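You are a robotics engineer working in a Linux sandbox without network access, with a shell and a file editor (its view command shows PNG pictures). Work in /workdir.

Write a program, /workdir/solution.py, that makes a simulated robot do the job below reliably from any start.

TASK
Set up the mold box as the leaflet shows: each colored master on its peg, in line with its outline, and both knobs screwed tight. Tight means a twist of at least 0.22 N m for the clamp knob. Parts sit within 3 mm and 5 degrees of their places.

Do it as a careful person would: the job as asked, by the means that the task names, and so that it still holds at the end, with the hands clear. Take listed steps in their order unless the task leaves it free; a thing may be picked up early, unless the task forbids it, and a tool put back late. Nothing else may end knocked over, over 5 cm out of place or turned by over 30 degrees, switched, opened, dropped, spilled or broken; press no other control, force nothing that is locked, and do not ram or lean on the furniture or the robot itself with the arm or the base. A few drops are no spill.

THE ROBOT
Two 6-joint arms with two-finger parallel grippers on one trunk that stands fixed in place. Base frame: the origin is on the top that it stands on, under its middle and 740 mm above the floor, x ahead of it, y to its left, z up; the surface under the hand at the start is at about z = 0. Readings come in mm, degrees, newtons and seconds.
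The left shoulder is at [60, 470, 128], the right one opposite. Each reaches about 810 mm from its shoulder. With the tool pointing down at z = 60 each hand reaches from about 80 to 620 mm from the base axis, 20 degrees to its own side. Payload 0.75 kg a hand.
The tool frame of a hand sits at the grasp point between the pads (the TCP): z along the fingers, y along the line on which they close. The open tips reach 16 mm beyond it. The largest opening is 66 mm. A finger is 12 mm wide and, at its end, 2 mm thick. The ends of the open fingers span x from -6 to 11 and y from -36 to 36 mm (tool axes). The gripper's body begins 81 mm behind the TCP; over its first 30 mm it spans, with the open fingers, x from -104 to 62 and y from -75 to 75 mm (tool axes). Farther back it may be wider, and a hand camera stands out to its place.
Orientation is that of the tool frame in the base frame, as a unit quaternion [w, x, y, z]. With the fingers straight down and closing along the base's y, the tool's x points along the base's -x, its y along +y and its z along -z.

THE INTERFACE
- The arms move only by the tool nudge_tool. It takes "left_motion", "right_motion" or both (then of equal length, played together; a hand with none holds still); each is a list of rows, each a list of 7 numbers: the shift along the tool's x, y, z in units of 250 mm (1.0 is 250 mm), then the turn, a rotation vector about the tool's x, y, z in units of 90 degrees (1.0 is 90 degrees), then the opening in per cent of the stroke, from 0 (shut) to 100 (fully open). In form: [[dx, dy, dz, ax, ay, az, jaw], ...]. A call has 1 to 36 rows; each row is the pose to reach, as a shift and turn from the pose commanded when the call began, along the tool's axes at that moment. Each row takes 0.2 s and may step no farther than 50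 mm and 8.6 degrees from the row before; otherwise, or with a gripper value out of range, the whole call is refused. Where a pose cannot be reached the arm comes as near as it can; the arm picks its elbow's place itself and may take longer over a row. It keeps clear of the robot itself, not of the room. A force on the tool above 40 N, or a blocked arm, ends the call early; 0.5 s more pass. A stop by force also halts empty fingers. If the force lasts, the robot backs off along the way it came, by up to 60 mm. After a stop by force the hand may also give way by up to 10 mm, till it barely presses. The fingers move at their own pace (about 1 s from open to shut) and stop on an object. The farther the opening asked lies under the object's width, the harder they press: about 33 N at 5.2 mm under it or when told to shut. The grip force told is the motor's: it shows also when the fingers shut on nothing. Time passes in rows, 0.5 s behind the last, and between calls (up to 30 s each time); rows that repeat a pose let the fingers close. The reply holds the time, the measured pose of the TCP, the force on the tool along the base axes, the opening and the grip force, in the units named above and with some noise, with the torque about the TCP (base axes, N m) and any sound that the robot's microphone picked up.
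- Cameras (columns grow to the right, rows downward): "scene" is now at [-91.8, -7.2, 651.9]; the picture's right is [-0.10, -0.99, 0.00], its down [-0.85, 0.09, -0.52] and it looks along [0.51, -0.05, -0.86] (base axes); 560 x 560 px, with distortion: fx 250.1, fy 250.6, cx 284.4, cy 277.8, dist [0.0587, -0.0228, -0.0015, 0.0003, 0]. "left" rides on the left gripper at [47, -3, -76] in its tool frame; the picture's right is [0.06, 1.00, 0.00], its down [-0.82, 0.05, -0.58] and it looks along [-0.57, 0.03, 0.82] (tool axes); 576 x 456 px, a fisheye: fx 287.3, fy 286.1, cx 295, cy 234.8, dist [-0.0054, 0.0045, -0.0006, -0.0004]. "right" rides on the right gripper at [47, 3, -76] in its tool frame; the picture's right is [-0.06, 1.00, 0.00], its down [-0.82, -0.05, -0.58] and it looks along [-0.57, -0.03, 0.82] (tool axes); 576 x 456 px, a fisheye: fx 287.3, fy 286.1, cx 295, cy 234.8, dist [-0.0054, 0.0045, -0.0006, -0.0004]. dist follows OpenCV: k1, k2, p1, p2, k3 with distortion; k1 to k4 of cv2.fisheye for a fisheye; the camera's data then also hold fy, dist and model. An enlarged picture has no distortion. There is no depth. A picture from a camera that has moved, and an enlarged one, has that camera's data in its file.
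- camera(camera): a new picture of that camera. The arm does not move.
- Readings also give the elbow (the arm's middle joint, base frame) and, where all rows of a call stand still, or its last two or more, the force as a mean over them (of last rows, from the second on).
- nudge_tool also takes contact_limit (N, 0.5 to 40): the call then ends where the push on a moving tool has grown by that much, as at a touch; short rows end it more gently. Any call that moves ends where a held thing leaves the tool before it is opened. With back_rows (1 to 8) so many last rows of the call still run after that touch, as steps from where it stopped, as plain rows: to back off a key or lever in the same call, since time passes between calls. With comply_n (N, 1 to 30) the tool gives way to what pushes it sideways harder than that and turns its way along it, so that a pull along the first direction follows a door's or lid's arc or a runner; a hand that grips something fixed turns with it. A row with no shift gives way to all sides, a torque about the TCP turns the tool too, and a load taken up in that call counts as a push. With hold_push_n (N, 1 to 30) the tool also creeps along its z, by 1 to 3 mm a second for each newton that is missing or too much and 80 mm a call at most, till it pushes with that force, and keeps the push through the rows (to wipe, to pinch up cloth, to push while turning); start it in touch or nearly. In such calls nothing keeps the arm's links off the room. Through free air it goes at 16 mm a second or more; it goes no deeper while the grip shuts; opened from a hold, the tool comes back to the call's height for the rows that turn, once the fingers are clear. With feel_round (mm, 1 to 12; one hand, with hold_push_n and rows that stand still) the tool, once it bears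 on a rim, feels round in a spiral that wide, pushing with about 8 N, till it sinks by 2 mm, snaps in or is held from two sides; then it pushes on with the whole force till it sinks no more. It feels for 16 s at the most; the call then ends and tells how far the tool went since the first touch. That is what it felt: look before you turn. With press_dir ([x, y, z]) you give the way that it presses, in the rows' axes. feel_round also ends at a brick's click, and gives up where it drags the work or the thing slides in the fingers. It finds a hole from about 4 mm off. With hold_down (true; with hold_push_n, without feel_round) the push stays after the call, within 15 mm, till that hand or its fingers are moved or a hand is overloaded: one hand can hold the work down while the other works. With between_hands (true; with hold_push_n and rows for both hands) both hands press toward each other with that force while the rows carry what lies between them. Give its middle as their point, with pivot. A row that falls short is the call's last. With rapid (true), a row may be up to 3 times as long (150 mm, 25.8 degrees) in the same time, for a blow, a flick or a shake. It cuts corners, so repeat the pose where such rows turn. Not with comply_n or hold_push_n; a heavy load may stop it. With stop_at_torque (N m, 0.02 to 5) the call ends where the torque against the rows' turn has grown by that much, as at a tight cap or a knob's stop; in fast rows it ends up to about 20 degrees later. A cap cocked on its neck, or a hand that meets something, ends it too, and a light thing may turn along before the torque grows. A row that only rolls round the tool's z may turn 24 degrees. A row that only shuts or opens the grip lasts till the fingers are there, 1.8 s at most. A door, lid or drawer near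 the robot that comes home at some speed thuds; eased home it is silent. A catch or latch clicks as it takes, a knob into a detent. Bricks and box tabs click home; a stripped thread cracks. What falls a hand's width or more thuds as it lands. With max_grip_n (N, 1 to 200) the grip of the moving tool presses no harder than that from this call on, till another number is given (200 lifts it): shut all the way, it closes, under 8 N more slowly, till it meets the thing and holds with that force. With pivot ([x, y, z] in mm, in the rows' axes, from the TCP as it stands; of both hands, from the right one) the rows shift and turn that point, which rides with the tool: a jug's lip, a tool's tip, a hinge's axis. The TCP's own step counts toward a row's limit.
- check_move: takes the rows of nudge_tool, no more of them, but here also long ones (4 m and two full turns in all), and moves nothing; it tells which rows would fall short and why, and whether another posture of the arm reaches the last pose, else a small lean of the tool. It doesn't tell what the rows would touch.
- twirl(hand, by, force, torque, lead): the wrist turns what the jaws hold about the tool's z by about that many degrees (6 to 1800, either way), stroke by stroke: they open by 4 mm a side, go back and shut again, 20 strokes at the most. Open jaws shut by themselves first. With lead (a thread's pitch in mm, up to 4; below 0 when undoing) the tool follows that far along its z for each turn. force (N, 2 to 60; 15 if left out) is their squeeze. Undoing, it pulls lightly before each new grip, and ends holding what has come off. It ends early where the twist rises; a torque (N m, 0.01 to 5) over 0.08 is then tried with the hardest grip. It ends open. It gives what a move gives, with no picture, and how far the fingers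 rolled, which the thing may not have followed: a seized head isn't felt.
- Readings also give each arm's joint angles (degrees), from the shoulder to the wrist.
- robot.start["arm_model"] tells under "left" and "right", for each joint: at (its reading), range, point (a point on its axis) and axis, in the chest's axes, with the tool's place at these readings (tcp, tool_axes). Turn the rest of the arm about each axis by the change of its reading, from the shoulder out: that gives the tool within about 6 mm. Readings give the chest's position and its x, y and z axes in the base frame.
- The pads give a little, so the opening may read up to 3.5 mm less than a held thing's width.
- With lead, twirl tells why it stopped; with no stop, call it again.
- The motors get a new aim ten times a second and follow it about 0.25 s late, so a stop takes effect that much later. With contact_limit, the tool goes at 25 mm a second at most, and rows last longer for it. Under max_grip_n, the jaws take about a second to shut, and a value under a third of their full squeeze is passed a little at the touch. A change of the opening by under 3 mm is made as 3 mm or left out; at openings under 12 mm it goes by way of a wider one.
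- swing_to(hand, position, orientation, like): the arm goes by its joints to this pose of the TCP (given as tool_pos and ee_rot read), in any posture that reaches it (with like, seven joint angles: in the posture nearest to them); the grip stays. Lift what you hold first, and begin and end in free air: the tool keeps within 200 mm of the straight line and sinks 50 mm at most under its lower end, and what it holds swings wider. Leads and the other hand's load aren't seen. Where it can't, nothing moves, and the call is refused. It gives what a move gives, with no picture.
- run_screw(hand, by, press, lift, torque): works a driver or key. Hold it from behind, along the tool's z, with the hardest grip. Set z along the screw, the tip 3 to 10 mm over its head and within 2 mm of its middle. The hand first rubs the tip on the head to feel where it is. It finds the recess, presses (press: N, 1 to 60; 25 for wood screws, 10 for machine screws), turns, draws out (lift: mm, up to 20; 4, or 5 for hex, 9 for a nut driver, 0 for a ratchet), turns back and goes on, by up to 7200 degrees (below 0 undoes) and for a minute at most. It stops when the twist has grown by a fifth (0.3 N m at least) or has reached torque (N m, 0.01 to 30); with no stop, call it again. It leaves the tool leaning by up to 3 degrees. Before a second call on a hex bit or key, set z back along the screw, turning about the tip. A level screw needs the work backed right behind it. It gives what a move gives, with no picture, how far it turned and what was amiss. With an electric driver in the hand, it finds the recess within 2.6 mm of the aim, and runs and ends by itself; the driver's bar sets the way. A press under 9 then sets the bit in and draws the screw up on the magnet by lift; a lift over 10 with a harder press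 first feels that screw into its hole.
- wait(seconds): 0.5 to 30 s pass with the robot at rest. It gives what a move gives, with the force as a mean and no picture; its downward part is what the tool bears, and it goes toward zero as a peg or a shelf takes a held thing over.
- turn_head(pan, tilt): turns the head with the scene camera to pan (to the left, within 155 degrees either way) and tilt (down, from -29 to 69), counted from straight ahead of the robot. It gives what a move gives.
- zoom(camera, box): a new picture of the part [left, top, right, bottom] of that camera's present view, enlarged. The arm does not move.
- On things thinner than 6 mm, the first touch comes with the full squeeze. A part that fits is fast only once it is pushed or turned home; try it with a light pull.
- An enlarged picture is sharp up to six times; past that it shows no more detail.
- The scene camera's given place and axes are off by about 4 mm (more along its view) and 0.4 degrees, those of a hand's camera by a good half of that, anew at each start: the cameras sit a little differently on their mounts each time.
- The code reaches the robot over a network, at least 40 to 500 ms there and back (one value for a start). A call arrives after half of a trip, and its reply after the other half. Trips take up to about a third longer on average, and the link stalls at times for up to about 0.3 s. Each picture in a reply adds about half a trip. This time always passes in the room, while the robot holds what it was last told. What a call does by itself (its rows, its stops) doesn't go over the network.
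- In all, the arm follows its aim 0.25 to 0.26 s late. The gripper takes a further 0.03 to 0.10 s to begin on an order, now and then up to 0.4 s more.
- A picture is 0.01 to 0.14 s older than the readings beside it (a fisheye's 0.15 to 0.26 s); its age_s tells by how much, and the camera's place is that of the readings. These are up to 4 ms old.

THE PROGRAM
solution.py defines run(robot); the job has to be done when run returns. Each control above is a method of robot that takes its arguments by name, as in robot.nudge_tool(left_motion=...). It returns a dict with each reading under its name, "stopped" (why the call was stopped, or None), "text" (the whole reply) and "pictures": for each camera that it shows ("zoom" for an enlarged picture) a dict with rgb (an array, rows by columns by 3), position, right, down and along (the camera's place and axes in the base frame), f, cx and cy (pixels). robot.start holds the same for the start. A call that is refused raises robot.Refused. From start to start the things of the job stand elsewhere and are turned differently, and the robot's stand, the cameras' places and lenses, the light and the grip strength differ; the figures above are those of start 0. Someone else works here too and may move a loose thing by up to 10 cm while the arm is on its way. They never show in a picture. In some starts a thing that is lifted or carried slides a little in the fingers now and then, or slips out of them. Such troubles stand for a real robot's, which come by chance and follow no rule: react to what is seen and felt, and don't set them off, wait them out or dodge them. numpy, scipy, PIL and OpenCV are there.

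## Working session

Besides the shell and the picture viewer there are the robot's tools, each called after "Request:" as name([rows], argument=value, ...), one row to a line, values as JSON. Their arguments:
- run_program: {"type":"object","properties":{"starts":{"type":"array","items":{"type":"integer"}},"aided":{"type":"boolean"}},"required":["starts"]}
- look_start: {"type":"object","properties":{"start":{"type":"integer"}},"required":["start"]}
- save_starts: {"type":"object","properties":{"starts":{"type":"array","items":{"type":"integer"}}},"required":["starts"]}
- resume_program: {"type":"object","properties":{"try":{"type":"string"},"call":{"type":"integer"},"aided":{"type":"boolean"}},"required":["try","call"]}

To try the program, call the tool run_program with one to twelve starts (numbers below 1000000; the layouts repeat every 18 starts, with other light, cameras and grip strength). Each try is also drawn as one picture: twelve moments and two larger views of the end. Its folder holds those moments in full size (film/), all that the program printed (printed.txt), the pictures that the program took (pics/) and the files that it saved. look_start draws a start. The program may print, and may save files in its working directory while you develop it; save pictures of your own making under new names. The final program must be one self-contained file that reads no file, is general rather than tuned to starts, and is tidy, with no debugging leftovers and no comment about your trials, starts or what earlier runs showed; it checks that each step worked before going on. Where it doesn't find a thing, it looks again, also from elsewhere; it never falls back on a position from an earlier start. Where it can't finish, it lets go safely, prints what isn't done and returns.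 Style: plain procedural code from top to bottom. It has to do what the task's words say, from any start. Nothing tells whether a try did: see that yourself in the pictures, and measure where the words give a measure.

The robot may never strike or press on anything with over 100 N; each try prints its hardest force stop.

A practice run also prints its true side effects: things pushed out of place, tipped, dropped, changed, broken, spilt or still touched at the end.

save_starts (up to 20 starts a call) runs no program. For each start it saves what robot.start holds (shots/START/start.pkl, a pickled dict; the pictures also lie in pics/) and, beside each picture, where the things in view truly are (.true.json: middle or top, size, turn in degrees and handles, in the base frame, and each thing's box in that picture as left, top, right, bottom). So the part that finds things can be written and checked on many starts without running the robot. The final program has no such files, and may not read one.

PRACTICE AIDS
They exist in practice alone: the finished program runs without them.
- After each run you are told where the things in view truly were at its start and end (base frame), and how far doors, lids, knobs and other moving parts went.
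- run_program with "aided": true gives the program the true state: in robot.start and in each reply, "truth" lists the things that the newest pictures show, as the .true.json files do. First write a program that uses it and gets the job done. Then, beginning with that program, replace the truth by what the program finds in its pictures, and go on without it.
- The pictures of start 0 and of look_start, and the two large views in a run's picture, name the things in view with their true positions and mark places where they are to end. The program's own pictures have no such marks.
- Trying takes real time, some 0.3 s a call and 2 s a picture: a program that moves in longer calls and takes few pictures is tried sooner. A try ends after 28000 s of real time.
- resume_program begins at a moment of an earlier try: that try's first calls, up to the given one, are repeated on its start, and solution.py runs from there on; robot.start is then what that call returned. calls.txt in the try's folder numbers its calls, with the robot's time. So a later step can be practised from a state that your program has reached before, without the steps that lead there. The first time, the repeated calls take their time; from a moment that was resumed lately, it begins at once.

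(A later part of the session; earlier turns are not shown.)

View /workdir/sheets/h79.png

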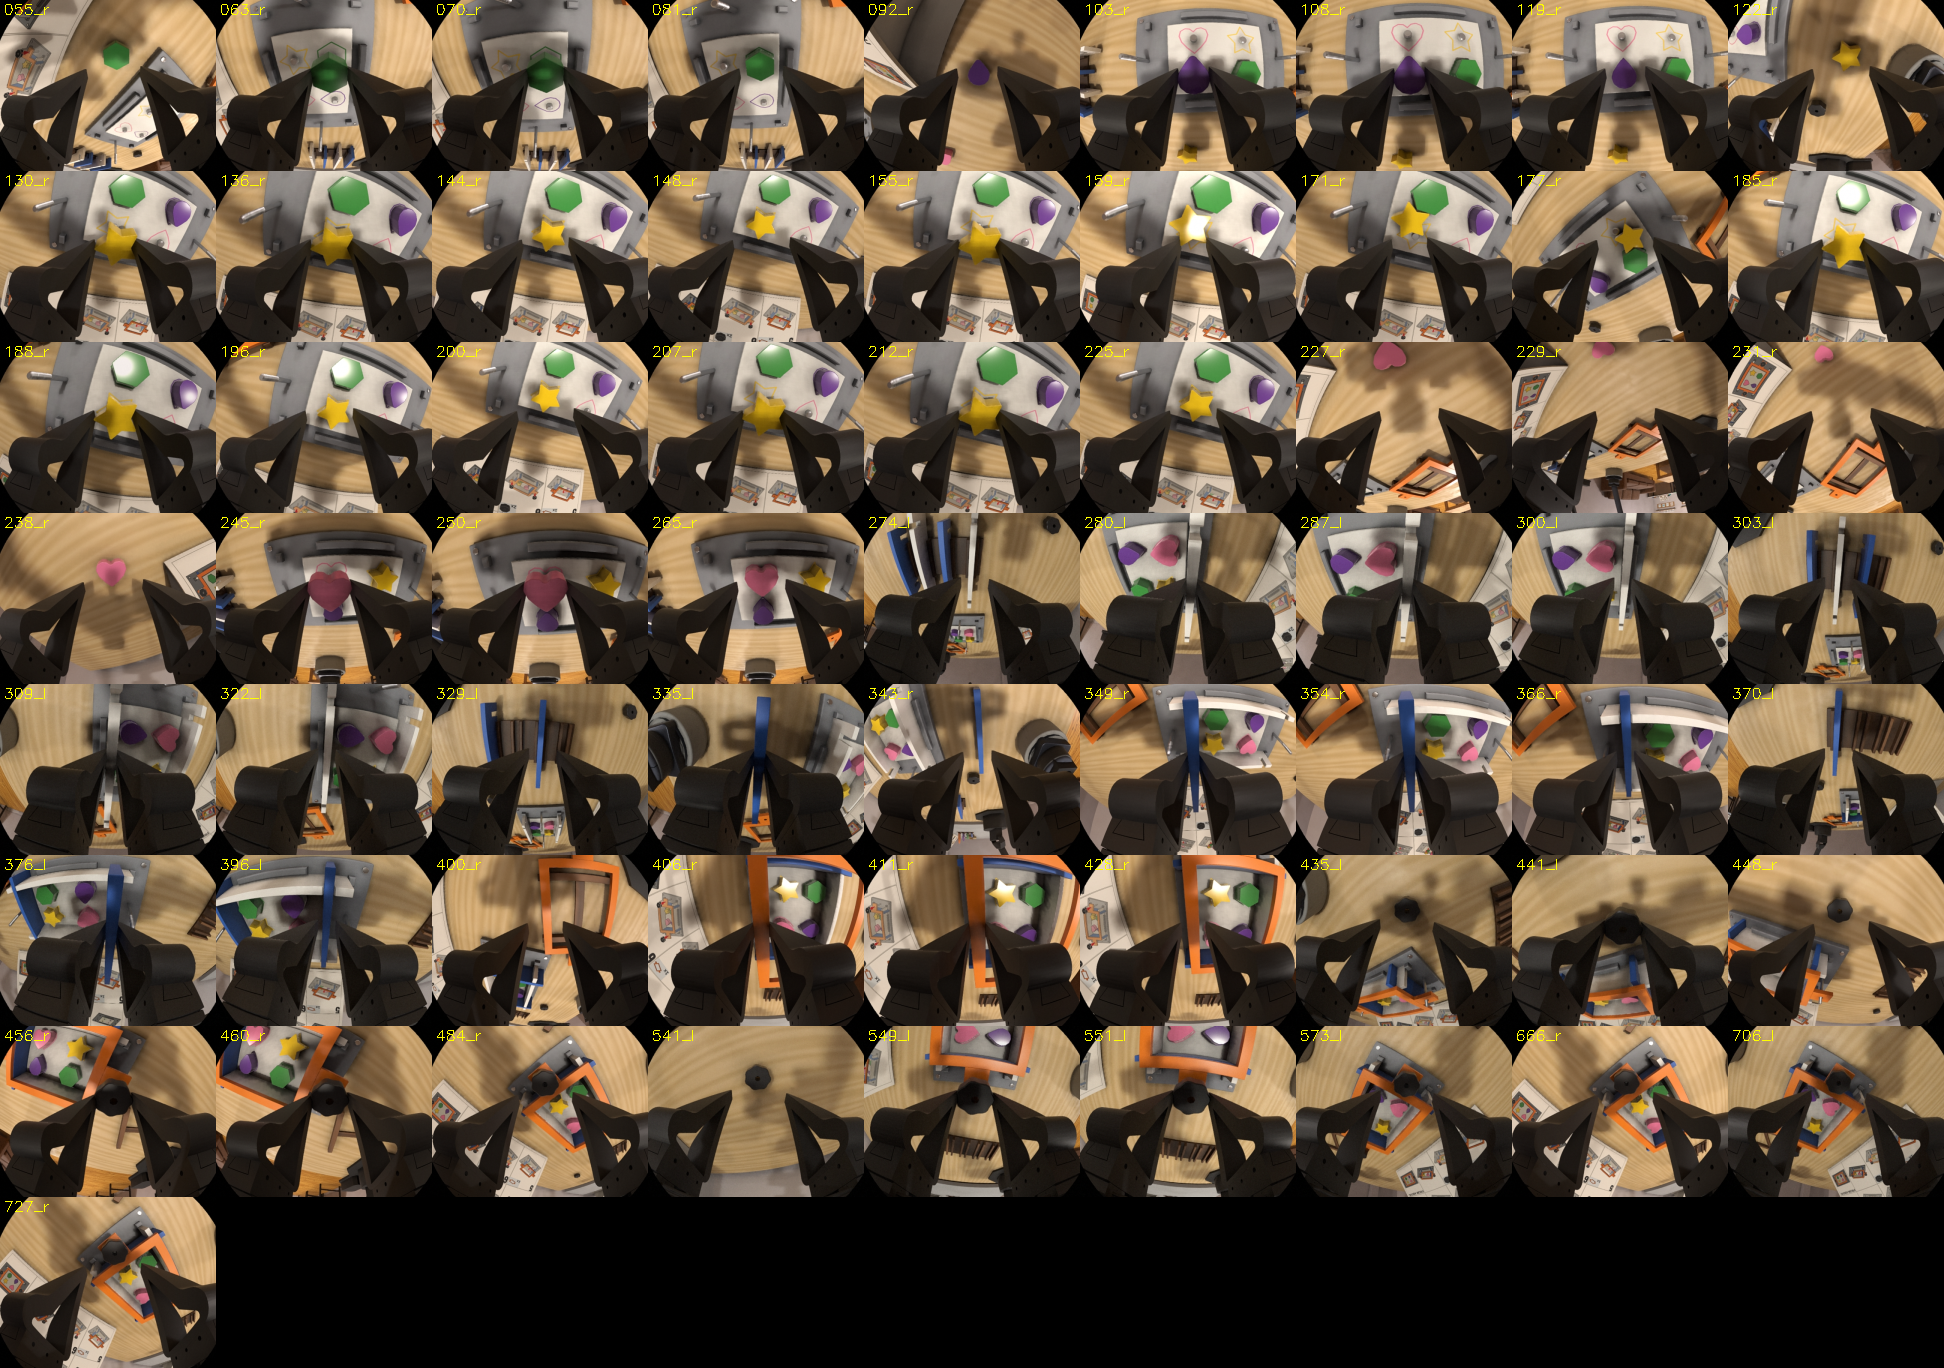

